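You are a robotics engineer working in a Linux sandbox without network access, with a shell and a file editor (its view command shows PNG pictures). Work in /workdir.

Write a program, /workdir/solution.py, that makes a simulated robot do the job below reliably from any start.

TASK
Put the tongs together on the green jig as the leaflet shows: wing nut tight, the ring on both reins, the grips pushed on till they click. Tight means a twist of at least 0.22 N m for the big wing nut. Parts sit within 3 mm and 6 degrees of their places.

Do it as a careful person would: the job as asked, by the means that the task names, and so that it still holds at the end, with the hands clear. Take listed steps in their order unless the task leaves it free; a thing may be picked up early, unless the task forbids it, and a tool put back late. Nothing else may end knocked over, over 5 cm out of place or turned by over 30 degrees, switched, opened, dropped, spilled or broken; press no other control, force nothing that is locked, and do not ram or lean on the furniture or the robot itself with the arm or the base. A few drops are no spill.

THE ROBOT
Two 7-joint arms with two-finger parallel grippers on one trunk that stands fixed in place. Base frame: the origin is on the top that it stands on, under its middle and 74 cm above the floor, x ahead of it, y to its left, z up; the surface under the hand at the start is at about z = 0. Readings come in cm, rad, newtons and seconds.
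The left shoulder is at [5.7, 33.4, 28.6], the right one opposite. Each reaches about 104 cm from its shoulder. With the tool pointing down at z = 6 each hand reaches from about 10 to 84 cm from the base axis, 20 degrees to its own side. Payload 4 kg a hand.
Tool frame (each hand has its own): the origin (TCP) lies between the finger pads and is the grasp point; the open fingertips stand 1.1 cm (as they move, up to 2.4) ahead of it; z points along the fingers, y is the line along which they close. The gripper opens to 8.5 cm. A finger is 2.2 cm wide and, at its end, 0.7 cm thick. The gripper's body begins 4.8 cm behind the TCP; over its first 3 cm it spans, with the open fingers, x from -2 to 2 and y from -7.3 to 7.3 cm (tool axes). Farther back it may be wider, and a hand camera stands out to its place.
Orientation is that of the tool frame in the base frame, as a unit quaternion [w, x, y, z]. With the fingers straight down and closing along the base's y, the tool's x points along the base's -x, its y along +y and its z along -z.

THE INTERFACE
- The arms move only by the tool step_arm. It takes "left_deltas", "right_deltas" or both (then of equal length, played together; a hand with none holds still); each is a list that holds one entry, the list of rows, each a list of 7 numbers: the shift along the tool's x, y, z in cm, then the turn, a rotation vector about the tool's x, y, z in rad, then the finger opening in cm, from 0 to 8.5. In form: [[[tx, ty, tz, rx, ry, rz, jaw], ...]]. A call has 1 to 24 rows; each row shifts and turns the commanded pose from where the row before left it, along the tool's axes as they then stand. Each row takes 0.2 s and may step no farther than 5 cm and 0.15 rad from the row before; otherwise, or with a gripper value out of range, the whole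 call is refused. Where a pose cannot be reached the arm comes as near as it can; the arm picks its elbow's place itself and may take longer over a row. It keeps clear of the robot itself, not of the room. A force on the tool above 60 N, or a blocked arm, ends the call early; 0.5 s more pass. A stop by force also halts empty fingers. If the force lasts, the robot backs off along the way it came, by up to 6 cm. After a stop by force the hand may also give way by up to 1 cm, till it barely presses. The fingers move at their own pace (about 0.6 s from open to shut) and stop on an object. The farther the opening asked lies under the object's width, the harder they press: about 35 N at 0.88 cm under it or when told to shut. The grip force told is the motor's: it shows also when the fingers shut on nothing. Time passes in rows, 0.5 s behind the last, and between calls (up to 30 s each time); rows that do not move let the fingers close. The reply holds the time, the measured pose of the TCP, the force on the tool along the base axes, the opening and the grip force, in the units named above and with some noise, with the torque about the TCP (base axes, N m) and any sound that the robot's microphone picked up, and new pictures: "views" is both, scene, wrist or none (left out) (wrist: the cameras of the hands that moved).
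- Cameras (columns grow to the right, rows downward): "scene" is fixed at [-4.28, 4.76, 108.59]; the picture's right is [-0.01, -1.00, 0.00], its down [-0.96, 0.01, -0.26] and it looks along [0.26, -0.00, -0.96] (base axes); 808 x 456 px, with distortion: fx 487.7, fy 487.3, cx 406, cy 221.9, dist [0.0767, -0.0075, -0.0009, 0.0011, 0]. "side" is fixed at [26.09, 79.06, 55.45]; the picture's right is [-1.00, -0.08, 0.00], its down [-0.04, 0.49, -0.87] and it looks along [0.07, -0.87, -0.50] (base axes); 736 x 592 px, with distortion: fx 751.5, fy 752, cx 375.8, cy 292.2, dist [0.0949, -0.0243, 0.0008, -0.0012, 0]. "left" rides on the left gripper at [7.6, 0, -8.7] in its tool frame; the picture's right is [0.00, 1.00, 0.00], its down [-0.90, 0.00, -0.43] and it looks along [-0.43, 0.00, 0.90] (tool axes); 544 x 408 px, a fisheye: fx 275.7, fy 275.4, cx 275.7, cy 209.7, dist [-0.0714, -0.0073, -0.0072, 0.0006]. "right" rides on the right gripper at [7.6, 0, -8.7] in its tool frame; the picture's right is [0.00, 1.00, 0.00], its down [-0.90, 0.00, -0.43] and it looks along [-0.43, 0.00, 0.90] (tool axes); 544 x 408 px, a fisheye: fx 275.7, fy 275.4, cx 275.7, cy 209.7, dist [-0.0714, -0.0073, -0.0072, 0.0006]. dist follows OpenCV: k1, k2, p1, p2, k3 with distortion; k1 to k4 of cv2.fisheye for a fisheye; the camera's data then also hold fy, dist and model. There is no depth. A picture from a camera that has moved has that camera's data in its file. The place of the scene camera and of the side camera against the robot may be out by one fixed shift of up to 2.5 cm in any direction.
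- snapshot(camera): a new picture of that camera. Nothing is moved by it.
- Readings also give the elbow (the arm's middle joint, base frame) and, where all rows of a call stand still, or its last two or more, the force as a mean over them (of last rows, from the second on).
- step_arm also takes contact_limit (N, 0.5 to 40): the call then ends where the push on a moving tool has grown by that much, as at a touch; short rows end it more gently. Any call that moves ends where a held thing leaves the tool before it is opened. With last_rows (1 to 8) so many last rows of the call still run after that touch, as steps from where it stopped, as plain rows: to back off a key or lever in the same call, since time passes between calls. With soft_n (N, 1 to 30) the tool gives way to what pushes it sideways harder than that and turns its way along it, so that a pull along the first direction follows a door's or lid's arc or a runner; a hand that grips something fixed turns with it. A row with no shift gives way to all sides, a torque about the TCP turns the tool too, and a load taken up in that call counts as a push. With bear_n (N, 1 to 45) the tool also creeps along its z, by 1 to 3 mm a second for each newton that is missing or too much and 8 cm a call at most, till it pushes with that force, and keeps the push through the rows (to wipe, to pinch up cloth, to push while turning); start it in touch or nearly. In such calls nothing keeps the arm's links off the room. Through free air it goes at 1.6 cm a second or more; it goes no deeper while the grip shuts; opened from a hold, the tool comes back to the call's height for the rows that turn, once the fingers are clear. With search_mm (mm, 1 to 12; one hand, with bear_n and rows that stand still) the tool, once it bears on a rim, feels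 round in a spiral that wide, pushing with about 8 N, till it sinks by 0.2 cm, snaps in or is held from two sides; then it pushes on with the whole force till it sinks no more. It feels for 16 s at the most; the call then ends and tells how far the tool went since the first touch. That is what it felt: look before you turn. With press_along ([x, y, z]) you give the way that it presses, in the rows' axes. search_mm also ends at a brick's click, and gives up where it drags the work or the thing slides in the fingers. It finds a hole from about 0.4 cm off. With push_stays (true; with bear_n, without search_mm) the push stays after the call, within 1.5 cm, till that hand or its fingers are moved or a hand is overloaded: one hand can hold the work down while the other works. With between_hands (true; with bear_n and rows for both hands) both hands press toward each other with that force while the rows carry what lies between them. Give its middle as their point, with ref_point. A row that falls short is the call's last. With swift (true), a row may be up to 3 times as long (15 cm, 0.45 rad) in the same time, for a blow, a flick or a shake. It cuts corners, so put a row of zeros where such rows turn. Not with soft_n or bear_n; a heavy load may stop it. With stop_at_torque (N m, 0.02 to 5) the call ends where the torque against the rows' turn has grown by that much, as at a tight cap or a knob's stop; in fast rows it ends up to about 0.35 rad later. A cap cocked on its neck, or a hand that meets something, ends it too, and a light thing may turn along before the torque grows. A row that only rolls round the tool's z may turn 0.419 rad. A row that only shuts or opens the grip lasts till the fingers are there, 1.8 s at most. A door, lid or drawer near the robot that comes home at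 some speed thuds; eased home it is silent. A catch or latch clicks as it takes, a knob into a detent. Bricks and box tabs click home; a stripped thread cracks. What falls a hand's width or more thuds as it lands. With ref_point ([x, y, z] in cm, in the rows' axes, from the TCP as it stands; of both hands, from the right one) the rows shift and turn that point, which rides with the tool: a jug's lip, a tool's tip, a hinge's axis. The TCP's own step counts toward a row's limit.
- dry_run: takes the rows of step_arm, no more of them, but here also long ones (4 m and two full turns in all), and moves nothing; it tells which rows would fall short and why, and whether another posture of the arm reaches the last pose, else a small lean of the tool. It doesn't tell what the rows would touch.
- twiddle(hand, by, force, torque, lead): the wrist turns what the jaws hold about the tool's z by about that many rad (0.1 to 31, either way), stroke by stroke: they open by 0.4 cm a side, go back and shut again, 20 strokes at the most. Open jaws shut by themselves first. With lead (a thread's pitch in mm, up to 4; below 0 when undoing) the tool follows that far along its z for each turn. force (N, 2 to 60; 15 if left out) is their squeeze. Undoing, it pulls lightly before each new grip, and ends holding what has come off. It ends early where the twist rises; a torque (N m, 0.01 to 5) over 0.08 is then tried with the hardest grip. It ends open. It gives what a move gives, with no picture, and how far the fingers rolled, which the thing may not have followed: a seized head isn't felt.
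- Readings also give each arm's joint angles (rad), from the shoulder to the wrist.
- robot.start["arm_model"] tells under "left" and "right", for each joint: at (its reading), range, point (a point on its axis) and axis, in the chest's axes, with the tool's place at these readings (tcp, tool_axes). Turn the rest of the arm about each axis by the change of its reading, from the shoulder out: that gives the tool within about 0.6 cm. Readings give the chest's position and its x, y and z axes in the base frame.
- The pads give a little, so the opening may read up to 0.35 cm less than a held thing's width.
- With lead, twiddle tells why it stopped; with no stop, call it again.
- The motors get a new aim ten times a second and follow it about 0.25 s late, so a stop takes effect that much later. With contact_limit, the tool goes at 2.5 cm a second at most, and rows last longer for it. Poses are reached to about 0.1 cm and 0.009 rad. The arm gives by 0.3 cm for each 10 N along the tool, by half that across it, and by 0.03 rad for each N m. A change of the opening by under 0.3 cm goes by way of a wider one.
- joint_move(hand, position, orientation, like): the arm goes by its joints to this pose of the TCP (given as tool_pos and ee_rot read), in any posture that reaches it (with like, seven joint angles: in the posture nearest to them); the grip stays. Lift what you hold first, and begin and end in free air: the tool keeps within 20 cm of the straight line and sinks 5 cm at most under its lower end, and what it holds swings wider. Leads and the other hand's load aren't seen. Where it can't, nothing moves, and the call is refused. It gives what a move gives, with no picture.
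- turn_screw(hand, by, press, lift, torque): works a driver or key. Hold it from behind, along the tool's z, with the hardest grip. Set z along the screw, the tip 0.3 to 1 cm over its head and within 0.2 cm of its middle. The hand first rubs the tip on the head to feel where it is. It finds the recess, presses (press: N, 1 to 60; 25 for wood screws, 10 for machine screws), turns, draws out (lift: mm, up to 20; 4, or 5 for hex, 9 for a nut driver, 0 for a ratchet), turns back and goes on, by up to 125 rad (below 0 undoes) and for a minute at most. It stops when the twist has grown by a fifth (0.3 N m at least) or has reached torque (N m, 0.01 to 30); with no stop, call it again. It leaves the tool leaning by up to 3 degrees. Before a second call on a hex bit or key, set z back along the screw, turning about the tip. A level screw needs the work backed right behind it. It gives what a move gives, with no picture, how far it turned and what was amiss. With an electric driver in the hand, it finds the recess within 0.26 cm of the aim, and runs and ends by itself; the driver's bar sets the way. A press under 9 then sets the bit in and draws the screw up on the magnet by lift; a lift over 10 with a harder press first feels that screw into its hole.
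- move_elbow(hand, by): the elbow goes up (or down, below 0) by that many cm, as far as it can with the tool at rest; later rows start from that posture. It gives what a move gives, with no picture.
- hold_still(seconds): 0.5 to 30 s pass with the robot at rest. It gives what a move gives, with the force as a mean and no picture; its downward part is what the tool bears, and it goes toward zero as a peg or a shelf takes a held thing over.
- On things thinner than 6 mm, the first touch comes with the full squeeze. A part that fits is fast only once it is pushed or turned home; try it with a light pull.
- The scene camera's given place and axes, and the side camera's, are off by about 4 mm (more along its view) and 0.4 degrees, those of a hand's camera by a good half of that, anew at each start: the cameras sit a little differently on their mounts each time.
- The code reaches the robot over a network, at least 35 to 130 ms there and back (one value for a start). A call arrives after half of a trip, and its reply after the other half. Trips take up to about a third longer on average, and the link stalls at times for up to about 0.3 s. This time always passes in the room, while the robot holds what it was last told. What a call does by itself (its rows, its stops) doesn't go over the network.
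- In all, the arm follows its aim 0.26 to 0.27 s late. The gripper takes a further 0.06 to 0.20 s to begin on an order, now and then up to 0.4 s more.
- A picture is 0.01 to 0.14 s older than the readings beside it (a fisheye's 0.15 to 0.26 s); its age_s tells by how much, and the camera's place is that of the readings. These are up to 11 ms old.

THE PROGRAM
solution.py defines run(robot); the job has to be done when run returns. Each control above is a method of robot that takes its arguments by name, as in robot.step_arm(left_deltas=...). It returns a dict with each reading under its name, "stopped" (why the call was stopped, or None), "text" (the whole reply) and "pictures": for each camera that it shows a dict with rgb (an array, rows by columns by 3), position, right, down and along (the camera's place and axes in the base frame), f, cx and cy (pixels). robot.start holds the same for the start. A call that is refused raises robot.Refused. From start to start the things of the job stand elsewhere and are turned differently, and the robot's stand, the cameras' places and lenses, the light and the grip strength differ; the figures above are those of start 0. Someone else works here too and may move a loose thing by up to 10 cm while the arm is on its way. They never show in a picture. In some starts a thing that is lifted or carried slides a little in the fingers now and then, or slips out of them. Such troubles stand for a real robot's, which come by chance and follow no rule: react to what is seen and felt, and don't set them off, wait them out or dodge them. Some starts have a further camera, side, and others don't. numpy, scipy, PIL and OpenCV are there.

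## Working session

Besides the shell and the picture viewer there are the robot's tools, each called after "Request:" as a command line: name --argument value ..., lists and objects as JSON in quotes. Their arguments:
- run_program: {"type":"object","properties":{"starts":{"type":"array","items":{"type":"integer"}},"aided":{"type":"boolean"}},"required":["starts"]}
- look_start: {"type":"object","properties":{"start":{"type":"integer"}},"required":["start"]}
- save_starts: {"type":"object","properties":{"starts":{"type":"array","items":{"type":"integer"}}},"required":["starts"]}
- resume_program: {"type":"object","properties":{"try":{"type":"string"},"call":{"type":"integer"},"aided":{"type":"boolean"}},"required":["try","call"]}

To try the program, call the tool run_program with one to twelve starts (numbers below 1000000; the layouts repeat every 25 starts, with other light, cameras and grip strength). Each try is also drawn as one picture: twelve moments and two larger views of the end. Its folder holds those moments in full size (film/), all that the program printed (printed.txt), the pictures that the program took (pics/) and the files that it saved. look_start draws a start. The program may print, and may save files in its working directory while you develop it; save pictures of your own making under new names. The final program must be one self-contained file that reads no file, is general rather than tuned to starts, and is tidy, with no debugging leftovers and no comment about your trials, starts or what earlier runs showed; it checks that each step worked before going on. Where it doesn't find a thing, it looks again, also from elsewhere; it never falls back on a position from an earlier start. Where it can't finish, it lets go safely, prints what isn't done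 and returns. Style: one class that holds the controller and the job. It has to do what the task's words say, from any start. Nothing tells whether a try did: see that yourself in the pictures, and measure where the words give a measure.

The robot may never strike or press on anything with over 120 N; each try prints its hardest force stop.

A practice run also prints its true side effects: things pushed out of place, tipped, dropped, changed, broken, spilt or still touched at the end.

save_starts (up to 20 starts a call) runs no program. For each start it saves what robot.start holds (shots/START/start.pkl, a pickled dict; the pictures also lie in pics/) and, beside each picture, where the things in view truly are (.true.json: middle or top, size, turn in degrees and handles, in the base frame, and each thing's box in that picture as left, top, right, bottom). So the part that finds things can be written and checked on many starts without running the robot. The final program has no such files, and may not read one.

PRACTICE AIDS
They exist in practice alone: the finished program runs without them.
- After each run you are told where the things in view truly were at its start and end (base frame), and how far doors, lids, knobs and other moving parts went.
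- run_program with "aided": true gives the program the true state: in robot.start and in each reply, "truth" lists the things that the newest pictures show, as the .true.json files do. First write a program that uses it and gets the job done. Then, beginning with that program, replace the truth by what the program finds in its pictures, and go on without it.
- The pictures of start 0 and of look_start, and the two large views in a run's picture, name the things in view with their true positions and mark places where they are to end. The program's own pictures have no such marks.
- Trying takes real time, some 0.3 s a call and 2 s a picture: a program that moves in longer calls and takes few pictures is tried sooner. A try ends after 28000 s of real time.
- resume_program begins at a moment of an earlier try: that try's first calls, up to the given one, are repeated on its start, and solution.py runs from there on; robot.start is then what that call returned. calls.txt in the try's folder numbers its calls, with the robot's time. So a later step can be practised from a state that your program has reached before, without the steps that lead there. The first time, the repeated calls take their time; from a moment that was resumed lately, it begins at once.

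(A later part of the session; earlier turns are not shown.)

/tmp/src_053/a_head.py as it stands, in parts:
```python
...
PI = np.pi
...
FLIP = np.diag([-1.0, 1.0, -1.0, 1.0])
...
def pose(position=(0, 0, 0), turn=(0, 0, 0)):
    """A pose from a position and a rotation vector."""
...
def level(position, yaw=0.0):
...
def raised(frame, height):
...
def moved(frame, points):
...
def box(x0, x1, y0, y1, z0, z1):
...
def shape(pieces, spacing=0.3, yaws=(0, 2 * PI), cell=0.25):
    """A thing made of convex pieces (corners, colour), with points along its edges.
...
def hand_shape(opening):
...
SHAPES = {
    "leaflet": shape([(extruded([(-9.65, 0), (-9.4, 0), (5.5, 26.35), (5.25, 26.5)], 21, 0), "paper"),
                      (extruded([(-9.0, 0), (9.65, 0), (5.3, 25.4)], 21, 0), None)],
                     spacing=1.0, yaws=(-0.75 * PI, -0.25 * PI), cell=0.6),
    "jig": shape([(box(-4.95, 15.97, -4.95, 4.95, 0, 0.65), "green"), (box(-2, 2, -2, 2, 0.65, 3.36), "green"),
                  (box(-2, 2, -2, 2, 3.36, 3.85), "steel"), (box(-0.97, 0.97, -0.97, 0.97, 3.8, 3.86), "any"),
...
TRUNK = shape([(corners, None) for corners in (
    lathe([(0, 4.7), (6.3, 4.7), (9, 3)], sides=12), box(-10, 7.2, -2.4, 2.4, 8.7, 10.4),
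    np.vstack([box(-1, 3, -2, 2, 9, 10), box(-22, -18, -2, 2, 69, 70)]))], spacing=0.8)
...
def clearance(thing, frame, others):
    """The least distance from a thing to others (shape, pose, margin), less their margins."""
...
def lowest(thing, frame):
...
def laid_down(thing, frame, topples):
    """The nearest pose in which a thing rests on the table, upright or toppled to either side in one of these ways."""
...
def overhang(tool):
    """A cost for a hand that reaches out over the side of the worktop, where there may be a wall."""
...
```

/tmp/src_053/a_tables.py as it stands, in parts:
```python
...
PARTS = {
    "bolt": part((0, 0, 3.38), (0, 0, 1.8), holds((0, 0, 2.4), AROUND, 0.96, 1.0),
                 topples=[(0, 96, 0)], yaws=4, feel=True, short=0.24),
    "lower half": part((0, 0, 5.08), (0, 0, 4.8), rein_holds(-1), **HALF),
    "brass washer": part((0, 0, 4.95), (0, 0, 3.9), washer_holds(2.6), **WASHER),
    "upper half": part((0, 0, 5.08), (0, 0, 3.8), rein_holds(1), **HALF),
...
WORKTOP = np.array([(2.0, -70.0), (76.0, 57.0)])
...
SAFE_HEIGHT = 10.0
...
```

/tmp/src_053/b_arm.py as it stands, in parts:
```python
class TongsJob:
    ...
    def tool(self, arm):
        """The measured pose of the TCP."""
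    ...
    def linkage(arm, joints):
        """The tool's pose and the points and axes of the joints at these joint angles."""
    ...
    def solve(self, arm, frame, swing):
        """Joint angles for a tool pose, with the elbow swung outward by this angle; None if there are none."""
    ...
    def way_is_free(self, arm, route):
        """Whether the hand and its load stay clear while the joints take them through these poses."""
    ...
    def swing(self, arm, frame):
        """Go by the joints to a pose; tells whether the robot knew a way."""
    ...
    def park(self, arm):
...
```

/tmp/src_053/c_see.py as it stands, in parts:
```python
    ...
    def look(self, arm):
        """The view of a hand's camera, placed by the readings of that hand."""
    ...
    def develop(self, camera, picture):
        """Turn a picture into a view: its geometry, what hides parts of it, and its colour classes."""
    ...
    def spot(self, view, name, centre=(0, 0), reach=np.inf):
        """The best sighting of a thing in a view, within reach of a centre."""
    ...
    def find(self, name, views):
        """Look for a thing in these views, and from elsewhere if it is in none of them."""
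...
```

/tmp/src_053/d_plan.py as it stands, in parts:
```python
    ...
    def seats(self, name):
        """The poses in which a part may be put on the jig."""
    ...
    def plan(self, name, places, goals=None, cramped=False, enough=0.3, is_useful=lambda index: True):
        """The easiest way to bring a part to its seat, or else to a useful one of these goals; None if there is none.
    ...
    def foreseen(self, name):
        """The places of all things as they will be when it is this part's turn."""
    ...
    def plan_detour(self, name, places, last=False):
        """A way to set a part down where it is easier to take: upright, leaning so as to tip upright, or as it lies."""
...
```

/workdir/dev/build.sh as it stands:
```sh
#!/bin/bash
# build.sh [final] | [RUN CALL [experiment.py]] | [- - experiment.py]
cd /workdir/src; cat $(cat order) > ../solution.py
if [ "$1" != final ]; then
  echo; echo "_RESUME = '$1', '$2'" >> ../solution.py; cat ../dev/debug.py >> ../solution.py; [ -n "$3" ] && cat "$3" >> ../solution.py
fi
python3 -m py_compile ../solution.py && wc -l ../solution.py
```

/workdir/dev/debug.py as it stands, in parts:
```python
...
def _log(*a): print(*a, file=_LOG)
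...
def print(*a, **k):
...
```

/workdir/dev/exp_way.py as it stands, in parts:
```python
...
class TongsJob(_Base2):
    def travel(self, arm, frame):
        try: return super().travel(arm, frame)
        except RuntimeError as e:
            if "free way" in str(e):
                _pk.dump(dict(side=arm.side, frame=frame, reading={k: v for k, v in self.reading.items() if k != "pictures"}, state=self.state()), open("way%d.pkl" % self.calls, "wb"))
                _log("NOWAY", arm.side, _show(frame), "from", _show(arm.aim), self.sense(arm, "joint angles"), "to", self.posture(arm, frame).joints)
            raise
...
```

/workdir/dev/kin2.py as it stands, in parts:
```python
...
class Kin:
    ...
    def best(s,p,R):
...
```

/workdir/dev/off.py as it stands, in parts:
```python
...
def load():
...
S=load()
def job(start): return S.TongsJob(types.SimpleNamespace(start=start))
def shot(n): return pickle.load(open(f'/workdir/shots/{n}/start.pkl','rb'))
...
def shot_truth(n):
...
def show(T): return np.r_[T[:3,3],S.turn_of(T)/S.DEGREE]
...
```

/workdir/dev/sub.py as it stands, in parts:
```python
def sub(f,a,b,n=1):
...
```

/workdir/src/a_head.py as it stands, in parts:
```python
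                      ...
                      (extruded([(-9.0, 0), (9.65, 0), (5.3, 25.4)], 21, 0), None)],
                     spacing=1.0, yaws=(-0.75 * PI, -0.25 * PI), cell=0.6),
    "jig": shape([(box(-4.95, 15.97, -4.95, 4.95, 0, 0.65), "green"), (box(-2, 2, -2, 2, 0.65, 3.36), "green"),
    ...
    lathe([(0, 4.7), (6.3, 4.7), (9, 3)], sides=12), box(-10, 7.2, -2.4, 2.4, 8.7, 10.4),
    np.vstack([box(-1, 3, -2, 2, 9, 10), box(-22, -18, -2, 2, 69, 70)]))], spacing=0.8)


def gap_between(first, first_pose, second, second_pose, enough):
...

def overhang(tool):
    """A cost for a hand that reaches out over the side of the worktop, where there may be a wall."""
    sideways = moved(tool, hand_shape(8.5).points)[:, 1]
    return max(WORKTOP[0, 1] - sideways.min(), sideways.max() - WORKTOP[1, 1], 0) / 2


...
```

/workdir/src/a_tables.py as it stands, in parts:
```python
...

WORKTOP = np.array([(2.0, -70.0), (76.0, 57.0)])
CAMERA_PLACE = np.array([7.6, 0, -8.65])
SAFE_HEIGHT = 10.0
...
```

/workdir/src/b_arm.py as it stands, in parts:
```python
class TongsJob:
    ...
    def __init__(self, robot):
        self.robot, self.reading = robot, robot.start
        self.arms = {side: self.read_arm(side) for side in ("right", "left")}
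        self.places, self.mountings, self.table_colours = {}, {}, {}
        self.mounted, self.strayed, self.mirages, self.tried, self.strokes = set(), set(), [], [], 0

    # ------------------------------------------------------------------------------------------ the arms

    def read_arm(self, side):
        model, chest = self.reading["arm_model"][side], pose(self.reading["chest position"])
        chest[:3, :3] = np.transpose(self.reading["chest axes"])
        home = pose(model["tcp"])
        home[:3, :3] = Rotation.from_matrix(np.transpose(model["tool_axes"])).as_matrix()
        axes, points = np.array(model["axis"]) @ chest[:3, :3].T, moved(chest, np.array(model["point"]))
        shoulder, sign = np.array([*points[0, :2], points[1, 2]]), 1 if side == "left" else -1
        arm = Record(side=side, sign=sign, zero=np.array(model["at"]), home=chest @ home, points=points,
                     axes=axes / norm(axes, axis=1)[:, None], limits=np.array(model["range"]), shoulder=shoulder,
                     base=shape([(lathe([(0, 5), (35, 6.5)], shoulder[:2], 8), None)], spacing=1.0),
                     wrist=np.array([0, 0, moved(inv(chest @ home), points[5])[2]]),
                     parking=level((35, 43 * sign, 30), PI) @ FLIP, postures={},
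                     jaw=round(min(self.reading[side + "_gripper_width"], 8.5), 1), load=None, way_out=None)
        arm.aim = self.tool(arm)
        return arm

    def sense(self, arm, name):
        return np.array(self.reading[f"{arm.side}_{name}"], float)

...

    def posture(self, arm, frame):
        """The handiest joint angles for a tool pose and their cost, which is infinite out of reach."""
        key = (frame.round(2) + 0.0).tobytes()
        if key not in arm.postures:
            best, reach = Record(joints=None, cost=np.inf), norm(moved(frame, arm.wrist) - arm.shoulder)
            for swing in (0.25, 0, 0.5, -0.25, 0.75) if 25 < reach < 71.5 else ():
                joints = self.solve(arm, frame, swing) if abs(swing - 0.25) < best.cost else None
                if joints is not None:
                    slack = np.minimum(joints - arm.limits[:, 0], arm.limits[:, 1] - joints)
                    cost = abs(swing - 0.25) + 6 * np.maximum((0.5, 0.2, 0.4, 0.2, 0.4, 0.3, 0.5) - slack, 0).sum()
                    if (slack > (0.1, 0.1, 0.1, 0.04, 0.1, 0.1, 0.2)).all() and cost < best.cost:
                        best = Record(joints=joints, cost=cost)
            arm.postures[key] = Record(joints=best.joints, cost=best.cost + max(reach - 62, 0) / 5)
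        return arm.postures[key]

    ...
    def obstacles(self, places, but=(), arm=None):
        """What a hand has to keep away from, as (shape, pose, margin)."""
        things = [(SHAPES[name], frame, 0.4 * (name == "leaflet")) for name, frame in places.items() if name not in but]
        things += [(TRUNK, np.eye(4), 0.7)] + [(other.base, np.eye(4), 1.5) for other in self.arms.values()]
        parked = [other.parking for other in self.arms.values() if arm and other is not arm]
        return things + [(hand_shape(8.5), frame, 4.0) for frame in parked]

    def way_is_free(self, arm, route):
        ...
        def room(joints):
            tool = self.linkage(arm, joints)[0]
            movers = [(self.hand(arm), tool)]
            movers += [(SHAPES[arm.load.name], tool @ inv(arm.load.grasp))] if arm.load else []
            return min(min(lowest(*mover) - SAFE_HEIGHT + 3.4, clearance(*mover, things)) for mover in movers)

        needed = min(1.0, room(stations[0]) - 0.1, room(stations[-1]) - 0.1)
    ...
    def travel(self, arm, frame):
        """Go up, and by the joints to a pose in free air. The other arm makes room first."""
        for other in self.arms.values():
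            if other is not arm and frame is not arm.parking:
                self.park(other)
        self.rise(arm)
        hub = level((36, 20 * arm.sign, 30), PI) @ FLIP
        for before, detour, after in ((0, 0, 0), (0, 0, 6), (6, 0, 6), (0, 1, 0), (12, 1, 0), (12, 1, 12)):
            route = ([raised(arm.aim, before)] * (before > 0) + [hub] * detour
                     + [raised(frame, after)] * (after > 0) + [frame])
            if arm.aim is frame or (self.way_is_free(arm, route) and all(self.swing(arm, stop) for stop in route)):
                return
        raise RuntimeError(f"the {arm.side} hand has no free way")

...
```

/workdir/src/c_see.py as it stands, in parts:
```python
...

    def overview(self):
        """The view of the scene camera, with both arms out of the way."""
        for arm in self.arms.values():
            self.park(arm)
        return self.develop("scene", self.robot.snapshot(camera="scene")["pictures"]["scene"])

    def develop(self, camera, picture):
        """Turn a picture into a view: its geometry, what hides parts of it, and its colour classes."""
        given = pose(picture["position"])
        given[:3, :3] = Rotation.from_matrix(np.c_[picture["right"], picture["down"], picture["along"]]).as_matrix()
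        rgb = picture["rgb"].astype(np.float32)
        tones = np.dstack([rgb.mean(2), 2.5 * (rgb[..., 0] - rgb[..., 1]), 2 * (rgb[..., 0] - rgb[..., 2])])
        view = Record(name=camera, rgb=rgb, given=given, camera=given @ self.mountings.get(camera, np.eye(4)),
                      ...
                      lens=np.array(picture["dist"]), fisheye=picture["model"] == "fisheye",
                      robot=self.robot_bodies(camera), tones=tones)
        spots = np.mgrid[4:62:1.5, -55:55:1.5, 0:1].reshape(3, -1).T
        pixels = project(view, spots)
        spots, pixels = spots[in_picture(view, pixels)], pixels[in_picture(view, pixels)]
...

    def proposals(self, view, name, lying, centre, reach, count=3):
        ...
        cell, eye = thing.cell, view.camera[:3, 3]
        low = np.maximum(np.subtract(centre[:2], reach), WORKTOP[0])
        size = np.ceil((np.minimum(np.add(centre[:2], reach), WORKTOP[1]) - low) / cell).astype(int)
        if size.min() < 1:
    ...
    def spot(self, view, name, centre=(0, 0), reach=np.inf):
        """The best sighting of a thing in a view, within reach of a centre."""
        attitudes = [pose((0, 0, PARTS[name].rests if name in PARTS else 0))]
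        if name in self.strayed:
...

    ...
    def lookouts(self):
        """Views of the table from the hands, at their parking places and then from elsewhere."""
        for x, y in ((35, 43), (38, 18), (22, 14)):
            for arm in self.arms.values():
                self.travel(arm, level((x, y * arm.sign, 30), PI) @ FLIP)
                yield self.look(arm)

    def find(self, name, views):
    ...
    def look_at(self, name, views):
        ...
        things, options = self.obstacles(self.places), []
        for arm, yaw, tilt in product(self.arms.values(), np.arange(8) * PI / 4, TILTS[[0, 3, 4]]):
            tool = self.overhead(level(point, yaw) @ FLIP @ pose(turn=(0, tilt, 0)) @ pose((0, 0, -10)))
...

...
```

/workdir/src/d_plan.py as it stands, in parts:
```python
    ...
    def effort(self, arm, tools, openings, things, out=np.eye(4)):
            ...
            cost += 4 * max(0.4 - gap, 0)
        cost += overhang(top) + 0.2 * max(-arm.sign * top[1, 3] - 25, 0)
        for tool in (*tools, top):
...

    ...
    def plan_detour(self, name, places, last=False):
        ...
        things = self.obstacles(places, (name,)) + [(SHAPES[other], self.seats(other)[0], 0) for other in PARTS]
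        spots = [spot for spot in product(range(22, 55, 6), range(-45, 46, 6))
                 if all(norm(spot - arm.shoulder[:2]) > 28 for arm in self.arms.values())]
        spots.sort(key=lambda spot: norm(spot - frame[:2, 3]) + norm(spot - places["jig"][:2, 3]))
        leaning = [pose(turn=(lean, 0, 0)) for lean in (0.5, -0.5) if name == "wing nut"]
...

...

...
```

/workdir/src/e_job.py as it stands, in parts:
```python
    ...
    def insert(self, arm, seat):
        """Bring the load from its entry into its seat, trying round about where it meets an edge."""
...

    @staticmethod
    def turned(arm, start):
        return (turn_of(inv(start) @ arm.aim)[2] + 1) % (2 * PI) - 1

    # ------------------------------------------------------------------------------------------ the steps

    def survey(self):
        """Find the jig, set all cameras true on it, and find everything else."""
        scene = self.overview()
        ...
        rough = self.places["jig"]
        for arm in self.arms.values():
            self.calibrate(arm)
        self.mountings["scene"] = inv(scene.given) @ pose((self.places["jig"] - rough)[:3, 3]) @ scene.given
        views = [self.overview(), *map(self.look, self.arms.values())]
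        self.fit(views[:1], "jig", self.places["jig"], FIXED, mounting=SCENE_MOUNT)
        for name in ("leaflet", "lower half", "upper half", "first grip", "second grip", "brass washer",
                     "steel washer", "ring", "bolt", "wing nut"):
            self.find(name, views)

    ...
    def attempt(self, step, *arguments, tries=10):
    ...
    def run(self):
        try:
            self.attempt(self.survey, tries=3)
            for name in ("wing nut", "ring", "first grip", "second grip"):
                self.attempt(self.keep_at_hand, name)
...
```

```bash
cd /workdir; cat dev/sub.py; export PYTHONPATH=dev:$PYTHONPATH; python3 - <<'E'
from sub import sub
sub('A','''def overhang(tool):
    """A cost for a hand that reaches out over the side of the worktop, where there may be a wall."""
    sideways = moved(tool, hand_shape(8.5).points)[:, 1]
    return max(WORKTOP[0, 1] - sideways.min(), sideways.max() - WORKTOP[1, 1], 0) / 2
''','''def overhang(tool, worktop):
    """A cost for a hand that reaches out over the side of the worktop, where there may be a wall."""
    sideways = moved(tool, hand_shape(8.5).points)[:, 1]
    return max(worktop[0, 1] - sideways.min(), sideways.max() - worktop[1, 1], 0) / 2
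''')
sub('A','''yaws=(-0.75 * PI, -0.25 * PI), cell=0.6)''','''yaws=(-PI / 4, PI / 4), cell=0.6)''')
sub('A','''69, 70)]))], spacing=0.8)
''','''69, 70)]))], spacing=0.8)
WALL = shape([(box(-120, 120, 41, 61, 0, 120), None)], spacing=50)
''')
sub('T','''WORKTOP = np.array([(2.0, -70.0), (76.0, 57.0)])
''','''# Corners of the worktop, for a robot at the table's long side and for one at its end.
WIDE_WORKTOP, LONG_WORKTOP = np.array([(2.0, -70), (76, 57)]), np.array([(2.0, -42), (112, 42)])
''')
sub('B','''[], [], 0

''','''[], [], 0
        self.facing = 0.0
        self.fence((1, -1))

''')
sub('B','''                     wrist=np.array([0, 0, moved(inv(chest @ home), points[5])[2]]),
                     parking=level((35, 43 * sign, 30), PI) @ FLIP, postures={},
''','''                     wrist=np.array([0, 0, moved(inv(chest @ home), points[5])[2]]),
''')
sub('B','''    def sense(self, arm, name):''','''    def fence(self, signs):
        """Take it that a wall runs right beside the arms on these sides (1 is left, -1 is right)."""
        self.worktop = LONG_WORKTOP if signs else WIDE_WORKTOP
        self.walls = [(WALL, level((0, 0, 0), PI * (sign < 0)), 1.0) for sign in signs]
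        for arm in self.arms.values():
            arm.walled, arm.postures = arm.sign in signs, {}
            arm.parking = level(np.multiply((33, 28, 38) if arm.walled else (35, 43, 30), (1, arm.sign, 1)), PI) @ FLIP

    def sense(self, arm, name):''')
sub('B','''    def posture(self, arm, frame):''','''    def elbow_room(self, arm, joints):
        """How much farther the elbow and the wrist may go toward the wall beside the arm."""
        return 34.5 - (arm.sign * self.linkage(arm, joints)[1][3:, 1]).max() if arm.walled else np.inf

    def posture(self, arm, frame):''')
sub('B','''            for swing in (0.25, 0, 0.5, -0.25, 0.75) if 25 < reach < 71.5 else ():
                joints = self.solve(arm, frame, swing) if abs(swing - 0.25) < best.cost else None
                if joints is not None:
                    slack = np.minimum(joints - arm.limits[:, 0], arm.limits[:, 1] - joints)
                    cost = abs(swing - 0.25) + 6 * np.maximum((0.5, 0.2, 0.4, 0.2, 0.4, 0.3, 0.5) - slack, 0).sum()
''','''            usual = -0.05 if arm.walled else 0.25
            for extra in (0, -0.25, 0.25, -0.5, 0.5) if 25 < reach < 71.5 else ():
                joints = self.solve(arm, frame, usual + extra) if abs(extra) < best.cost else None
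                if joints is not None and self.elbow_room(arm, joints) > 0:
                    slack = np.minimum(joints - arm.limits[:, 0], arm.limits[:, 1] - joints)
                    cost = abs(extra) + 6 * np.maximum((0.5, 0.2, 0.4, 0.2, 0.4, 0.3, 0.5) - slack, 0).sum()
''')
sub('B','''cost=best.cost + max(reach - 62, 0) / 5)''','''cost=best.cost + max(reach - 62, 0) / 5 + 2 * arm.walled)''')
sub('B','''        things += [(TRUNK, np.eye(4), 0.7)] + [(other.base, np.eye(4), 1.5) for other in self.arms.values()]
''','''        things += [(TRUNK, np.eye(4), 0.7), *self.walls] + [(each.base, np.eye(4), 1.5) for each in self.arms.values()]
''')
sub('B','''            return min(min(lowest(*mover) - SAFE_HEIGHT + 3.4, clearance(*mover, things)) for mover in movers)
''','''            gaps = [min(lowest(*mover) - SAFE_HEIGHT + 3.4, clearance(*mover, things)) for mover in movers]
            return min(*gaps, self.elbow_room(arm, joints) + 1.5)
''')
sub('B','''        hub = level((36, 20 * arm.sign, 30), PI) @ FLIP
        for before, detour, after in ((0, 0, 0), (0, 0, 6), (6, 0, 6), (0, 1, 0), (12, 1, 0), (12, 1, 12)):
            route = ([raised(arm.aim, before)] * (before > 0) + [hub] * detour
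                     + [raised(frame, after)] * (after > 0) + [frame])
            if arm.aim is frame or (self.way_is_free(arm, route) and all(self.swing(arm, stop) for stop in route)):
                return
''','''        hub = level((36, 20 * arm.sign, 30), PI) @ FLIP
        for route in sorted((before + between + after + [frame] for before, between, after
                             in product(self.waypoints(arm, arm.aim), ([], [hub]), self.waypoints(arm, frame))), key=len):
            if arm.aim is frame or (self.way_is_free(arm, route) and all(self.swing(arm, stop) for stop in route)):
                return
''')
sub('B','''    def travel(self, arm, frame):''','''    @staticmethod
    def waypoints(arm, frame):
        """Stops by which to come to a pose or to leave it: none, one above it, or one nearer the shoulder."""
        inward = (arm.shoulder - frame[:3, 3]) * (1, 1, 0)
        return [[], [raised(frame, 6)], [raised(frame, 12)], [raised(pose(inward / 4) @ frame, 4)]]

    def travel(self, arm, frame):''')
sub('C','''    def overview(self):
        """The view of the scene camera, with both arms out of the way."""
        for arm in self.arms.values():
            self.park(arm)
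        return self.develop("scene", self.robot.snapshot(camera="scene")["pictures"]["scene"])
''','''    def snapshot(self):
        return self.develop("scene", self.robot.snapshot(camera="scene")["pictures"]["scene"])

    def overview(self):
        """The view of the scene camera, with both arms out of the way."""
        for arm in self.arms.values():
            self.park(arm)
        return self.snapshot()
''')
sub('C','''        spots = np.mgrid[4:62:1.5, -55:55:1.5, 0:1].reshape(3, -1).T
''','''        (near, right), (far, left) = self.worktop
        spots = np.mgrid[near + 2:far - 14:1.5, right + 2:left - 2:1.5, 0:1].reshape(3, -1).T
''')
sub('C','''reach), WORKTOP[0])''','''reach), self.worktop[0])''')
sub('C','''reach), WORKTOP[1])''','''reach), self.worktop[1])''')
sub('C','''attitudes = [pose((0, 0, PARTS[name].rests if name in PARTS else 0))]''','''attitudes = [pose((0, 0, PARTS[name].rests)) if name in PARTS else level((0, 0, 0), self.facing)]''')
sub('C','''        for x, y in ((35, 43), (38, 18), (22, 14)):
            for arm in self.arms.values():
                self.travel(arm, level((x, y * arm.sign, 30), PI) @ FLIP)
                yield self.look(arm)
''','''        for arm in self.arms.values():
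            self.park(arm)
            yield self.look(arm)
        for (x, y, z, yaw), arm in product(((38, 18, 30, PI), (22, 14, 30, PI), (52, 14, 34, 0)), self.arms.values()):
            self.travel(arm, level((x, y * arm.sign, z), yaw) @ FLIP)
            yield self.look(arm)
''')
sub('C','''TILTS[[0, 3, 4]]''','''TILTS[[0, 3, 4, 6, 8]]''')
sub('C','''overhang(tool)''','''overhang(tool, self.worktop)''')
sub('P','''overhang(top)''','''overhang(top, self.worktop)''')
sub('P','''        spots = [spot for spot in product(range(22, 55, 6), range(-45, 46, 6))
                 if all(norm(spot - arm.shoulder[:2]) > 28 for arm in self.arms.values())]
''','''        spots = [spot for spot in product(range(22, 55, 6), range(-45, 46, 6)) if abs(spot[1]) < self.worktop[1, 1] - 8
                 and all(norm(spot - arm.shoulder[:2]) > 28 for arm in self.arms.values())]
''')
sub('E','''    def survey(self):''','''    def take_bearings(self):
        """See where the wall is: the jig stands square on the table, with its y axis toward the wall."""
        self.find("jig", [self.snapshot(), *map(self.look, self.arms.values())])
        along, across = self.places["jig"][:2, 0].round()
        self.facing = np.arctan2(across, along)
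        self.fence([along] if along else [])

    def survey(self):''')
sub('E','''            self.attempt(self.survey, tries=3)
''','''            for step in (self.take_bearings, self.survey):
                self.attempt(step, tries=3)
''')
sub('D','''    def survey(self):
''','''    def take_bearings(self):
        if not self.surveyed: super().take_bearings()
        else: self.fence([a for a in self.places["jig"][:1, 0].round() if a])
        _log(" BEARINGS", self.facing, len(self.walls))
    def survey(self):
''')
E
cat > /tmp/bear.py <<'E'
import sys; sys.path.insert(0,'/workdir/dev')
from off import *
from multiprocessing import Pool
cv2.setNumThreads(1)
def one(n):
    s=shot(n); j=job(s); t=time.time(); out=[]
    for c in ('scene','right','left'):
        p=s['pictures'][c]
        if c!='scene': p={**p,'position':S.moved(j.tool(j.arms[c]),S.CAMERA_PLACE)}
        f=j.spot(j.develop(c,p),'jig'); out.append('%s q%.2f s%.2f %s'%(c[0],f.quality,f.seen,show(f.pose)[[0,1,5]].round()))
    print(n,*out,'%.0fs'%(time.time()-t),np.round(s['left_joint angles'],1) if n%25==18 else '',flush=True)
with Pool(2) as p: p.map(one,list(range(25))+[43,68,93,118],1)
E
python3 /tmp/bear.py
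```

```text
def sub(f,a,b,n=1):
    f={'A':'src/a_head.py','T':'src/a_tables.py','B':'src/b_arm.py','C':'src/c_see.py','P':'src/d_plan.py','E':'src/e_job.py','D':'dev/debug.py'}.get(f,f)
    f='/workdir/'+f if f[0]!='/' else f
    s=open(f).read(); assert s.count(a)>=1,(f,a); assert n==0 or s.count(a)==1,('multiple',f,a); open(f,'w').write(s.replace(a,b))
1 s q0.77 s0.94 [ 41.   1. -90.] r q0.78 s0.92 [ 39.  -1. -90.] l q0.79 s0.88 [ 39.  -1. -90.] 5s 
0 s q0.80 s0.94 [ 41.   5. -90.] r q0.79 s0.92 [ 39.   4. -90.] l q0.78 s0.91 [ 40.   4. -90.] 5s 
2 s q0.81 s0.94 [ 34.   3. -90.] r q0.77 s0.95 [ 34.   4. -90.] l q0.77 s0.84 [ 34.   4. -90.] 5s 
3 s q0.82 s0.93 [ 35.   7. -90.] r q0.77 s0.88 [ 35.   9. -90.] l q0.76 s0.90 [ 34.   9. -90.] 5s 
4 s q0.81 s0.93 [ 32.  -2. -90.] r q0.79 s0.94 [ 34.  -1. -90.] l q0.80 s0.88 [ 34.  -1. -90.] 4s 
5 s q0.78 s0.92 [ 41.  14. -90.] r q0.79 s0.92 [ 39.  14. -90.] l q0.80 s0.78 [ 40.  14. -90.] 5s 
6 s q0.79 s0.93 [ 36.   5. -90.] r q0.79 s0.92 [ 35.   4. -90.] l q0.80 s0.89 [ 34.   4. -90.] 4s 
7 s q0.79 s0.93 [ 33.  -1. -90.] r q0.74 s0.92 [ 34.  -1. -90.] l q0.81 s0.88 [ 35.  -1. -90.] 5s 
8 s q0.81 s0.93 [ 33.   2. -90.] r q0.69 s0.66 [ 34.   4. -90.] l q0.75 s0.73 [ 35.   4. -90.] 5s 
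9 s q0.78 s0.94 [ 33.   5. -90.] r q0.80 s0.92 [ 34.   4. -90.] l q0.80 s0.91 [ 34.   4. -90.] 5s 
10 s q0.81 s0.91 [ 39.   9. -90.] r q0.78 s0.92 [ 39.   9. -90.] l q0.79 s0.88 [ 40.   9. -90.] 5s 
11 s q0.80 s0.93 [ 40.  13. -90.] r q0.78 s0.92 [ 39.  14. -90.] l q0.80 s0.90 [ 39.  14. -90.] 5s 
12 s q0.77 s0.93 [ 41.   5. -90.] r q0.73 s0.92 [ 39.   4. -90.] l q0.78 s0.88 [ 39.   4. -90.] 5s 
13 s q0.79 s0.91 [ 35.  -1. -90.] r q0.67 s0.69 [ 34.  -1. -90.] l q0.81 s0.88 [ 34.  -1. -90.] 5s 
14 s q0.81 s0.92 [ 42.  -1. -90.] r q0.74 s0.95 [ 39.  -1. -90.] l q0.83 s0.88 [ 39.  -1. -90.] 5s 
15 s q0.83 s0.92 [ 33.  11. -90.] r q0.75 s0.95 [ 34.   9. -90.] l q0.80 s0.90 [ 34.   9. -90.] 5s 
16 s q0.80 s0.64 [ 39.   6. -90.] r q0.82 s0.91 [ 39.   4. -90.] l q0.80 s0.90 [ 40.   4. -90.] 5s 
17 s q0.82 s0.92 [ 33.   4. -90.] r q0.79 s0.92 [ 35.   4. -90.] l q0.25 s0.59 [ 86. -19. 132.] 5s 
18 s q0.81 s0.93 [47.  0. -1.] r q0.80 s0.87 [46. -1. -0.] l q0.77 s0.88 [46. -1.  0.] 5s [ 0.   0.2 -0.5  1.4  0.1  1.5  2.6]
19 s q0.81 s0.92 [ 38.   4. -90.] r q0.80 s0.92 [ 39.   4. -90.] l q0.79 s0.89 [ 40.   4. -90.] 4s 
20 s q0.81 s0.92 [ 40.   5. -90.] r q0.76 s0.91 [ 39.   4. -90.] l q0.83 s0.90 [ 39.   4. -90.] 4s 
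21 s q0.79 s0.94 [ 33.  -1. -90.] r q0.78 s0.92 [ 34.  -1. -90.] l q0.84 s0.89 [ 34.  -1. -90.] 4s 
22 s q0.77 s0.95 [ 34.   9. -90.] r q0.75 s0.89 [ 34.   9. -90.] l q0.81 s0.90 [ 34.   9. -90.] 5s 
23 s q0.79 s0.93 [ 36.  10. -90.] r q0.80 s0.92 [ 34.   9. -90.] l q0.79 s0.82 [ 34.   9. -90.] 5s 
24 s q0.83 s0.91 [ 41.   5. -90.] r q0.81 s0.93 [ 39.   4. -90.] l q0.82 s0.90 [ 39.   4. -90.] 5s 
43 s q0.79 s0.87 [45.  0. -0.] r q0.79 s0.87 [46. -1. -0.] l q0.77 s0.82 [46. -1.  0.] 5s [-0.1  0.2 -0.5  1.6  0.1  1.4  2.7]
93 s q0.75 s0.57 [46. -0. -0.] r q0.79 s0.85 [46. -1.  0.] l q0.73 s0.88 [46. -1.  0.] 4s [-0.1  0.2 -0.6  1.5  0.1  1.5  2.7]
68 s q0.69 s0.49 [47. -0.  0.] r q0.81 s0.87 [46. -1.  0.] l q0.77 s0.87 [46. -1.  0.] 5s [ 0.   0.2 -0.4  1.5  0.1  1.4  2.7]
118 s q0.79 s0.95 [44. -1.  0.] r q0.82 s0.88 [46. -1.  0.] l q0.80 s0.88 [46. -1.  0.] 5s [-0.1  0.3 -0.8  1.4  0.2  1.5  2.5]
```

```bash
cd /workdir; cat > dev/layouts.py <<'E'
import sys; sys.path.insert(0,'/workdir/dev')
from off import *
L={}
for n in range(25):
    s=shot(n); j=job(s); T=shot_truth(n); p=s['pictures']['right']
    v=j.develop('right',{**p,'position':S.moved(j.tool(j.arms['right']),S.CAMERA_PLACE)}); T['jig']=j.spot(v,'jig').pose
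    miss=[k for k in list(S.PARTS)+['leaflet','peg board'] if k not in T]
    if miss:
        old=pickle.load(open('/workdir/dev/layouts.pkl','rb'))
        if n in old: T={**old[n],**T}
    L[n]=T; print(n,show(T['jig']),miss,[k for k in S.PARTS if k not in T])
pickle.dump(L,open('/workdir/dev/layouts25.pkl','wb'))
E
python3 dev/layouts.py | awk '/\[.[a-z]/'
cat > dev/nominal.py <<'E'
import sys; sys.path.insert(0,'/workdir/dev')
from off import *
from multiprocessing import Pool
cv2.setNumThreads(1)
L=pickle.load(open('/workdir/dev/layouts25.pkl','rb'))
def setup(n,stand):
    j=job(shot(n)); P=dict(L[n])
    if stand!='own':
        J={'left':S.level((45.6,-.7,0),0),'right':S.level((66,.7,0),S.PI),'side':S.level((39.4,4,0),-S.PI/2)}[stand]; M=J@np.linalg.inv(P['jig']); P={k:M@v for k,v in P.items()}
    j.places=P; a=round(P['jig'][0,0]); j.fence([a] if a else [])
    for a in j.arms.values(): a.aim=a.parking
    return j
def one(arg):
    n,stand=arg; j=setup(n,stand); out=[]; t=time.time()
    def aside(name):
        p=j.plan_detour(name,j.places); out.append('ASIDE:'+name+(('(%s%s %.0f)'%(p.arm.side[0],'R'*p.load.rough,p.cost)) if p else ' FAIL%s'%j.places[name][:2,3].round()))
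        if p: j.places[name]=S.laid_down(S.SHAPES[name],p.goal,S.PARTS[name].topples) if S.PARTS[name].topples else p.goal
    for name in ("wing nut", "ring", "first grip", "second grip"):
        if j.plan(name,j.foreseen(name),enough=20) is None: aside(name)
    for name in S.PARTS:
        p=j.plan(name,j.places)
        if not p: aside(name); p=j.plan(name,j.places)
        out.append('%s:%s%.0f'%(name.split()[0][:3],p.arm.side[0],p.cost) if p else name+' FAIL'); j.places[name]=p.goal if p else j.seats(name)[0]; j.mounted.add(name)
    print(n,stand,' '.join(out),'%.0fs'%(time.time()-t),flush=True)
if __name__=='__main__':
    ns=eval(sys.argv[2]) if len(sys.argv)>2 else range(25)
    with Pool(2) as p: p.map(one,[(n,sys.argv[1]) for n in ns],1)
E
timeout 550 python3 dev/nominal.py own
```

```text
3 [ 34.77   9.18   0.    -0.    -0.   -90.15] ['lower half', 'upper half'] []
8 [ 34.18   4.04   0.     0.     0.   -89.87] ['lower half', 'upper half'] []
9 [ 34.4    3.75   0.     0.     0.   -89.96] ['lower half', 'upper half'] []
1 own ASIDE:wing nut(r 1) bol:r1 low:r1 bra:l1 upp:r2 ste:l1 win:r1 rin:r1 fir:r2 sec:r1 14s
0 own ASIDE:wing nut(r 3) bol:r1 low:r1 bra:l1 upp:r2 ste:l1 win:r1 rin:r4 fir:r1 sec:r1 29s
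2 own bol:l1 low:r1 bra:l1 upp:r2 ste:l1 win:r2 rin:r3 fir:r5 sec:r1 15s
3 own ASIDE:wing nut(r 1) bol:r1 low:r2 bra:r2 upp:r2 ste:r1 win:r2 rin:l2 fir:r3 sec:l2 15s
4 own ASIDE:wing nut(r 1) bol:l3 low:r1 bra:l1 upp:r2 ste:r1 win:r2 rin:r2 fir:r5 sec:r2 28s
5 own bol:l4 low:r1 bra:l1 upp:r2 ste:l1 win:r2 rin:l1 fir:r1 sec:r1 21s
6 own bol:l1 low:r1 bra:r1 upp:r2 ste:r1 win:r1 rin:l2 fir:r3 sec:r1 12s
8 own bol:r1 low:r1 bra:l2 upp:r2 ste:r1 win:r2 rin:r2 fir:r4 sec:r1 18s
9 own bol:r1 low:r1 bra:l1 upp:r2 ste:l1 win:r1 rin:r1 fir:r5 sec:r1 22s
7 own ASIDE:wing nut(r 4) bol:r2 low:r6 bra:l1 upp:r2 ste:r1 win:r2 rin:r1 fir:r4 sec:r1 47s
10 own bol:l1 low:r1 bra:l1 upp:r2 ste:l1 win:l2 rin:r2 fir:r1 sec:r1 9s
11 own bol:r1 low:r1 bra:l1 upp:r2 ste:l1 win:l1 rin:l6 fir:r2 sec:r1 14s
13 own ASIDE:wing nut(r 3) bol:l2 low:r1 bra:r1 upp:r2 ste:r1 win:r2 rin:r1 fir:r6 sec:r2 40s
12 own ASIDE:wing nut(r 4) bol:r1 low:r1 bra:l1 upp:r2 ste:l1 win:r2 rin:r2 fir:r2 sec:r1 50s
15 own bol:r1 low:r1 bra:l1 upp:r2 ste:l1 win:r2 rin:l9 fir:l1 sec:r1 10s
14 own ASIDE:ring(r 1) bol:l1 low:r1 bra:r1 upp:r2 ste:r1 win:r2 rin:r1 fir:r4 sec:r1 27s
16 own bol:r1 low:r1 bra:l1 upp:r2 ste:l1 win:r1 rin:l1 fir:r5 sec:r1 22s
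17 own bol:l2 low:l5 bra:l1 upp:r2 ste:l1 win:r2 rin:r1 fir:r2 sec:l5 22s
19 own bol:l1 low:r1 bra:l3 upp:r2 ste:r1 win:r2 rin:l2 fir:l3 sec:r2 23s
20 own bol:r1 low:r1 bra:l2 upp:r2 ste:l1 win:r2 rin:r6 fir:l5 sec:r1 21s
21 own ASIDE:wing nut(r 1) bol:r1 low:r2 bra:r1 upp:r2 ste:r1 win:r2 rin:l3 fir:r2 sec:r1 17s
22 own bol:r1 low:r1 bra:r1 upp:r2 ste:r1 win:r2 rin:l2 fir:l5 sec:r2 23s
18 own ASIDE:first grip(r 10) bol:r1 low:r2 bra:r1 upp:r3 ste:r1 win:l6 rin:r4 fir:r10 sec:r7 109s
23 own bol:l3 low:r1 bra:l1 upp:r2 ste:l1 win:r2 rin:l2 fir:l3 sec:r2 20s
24 own ASIDE:wing nut(r 3) bol:r1 low:r1 bra:l1 upp:r2 ste:l1 win:r2 rin:r1 fir:r1 sec:r1 21s
```

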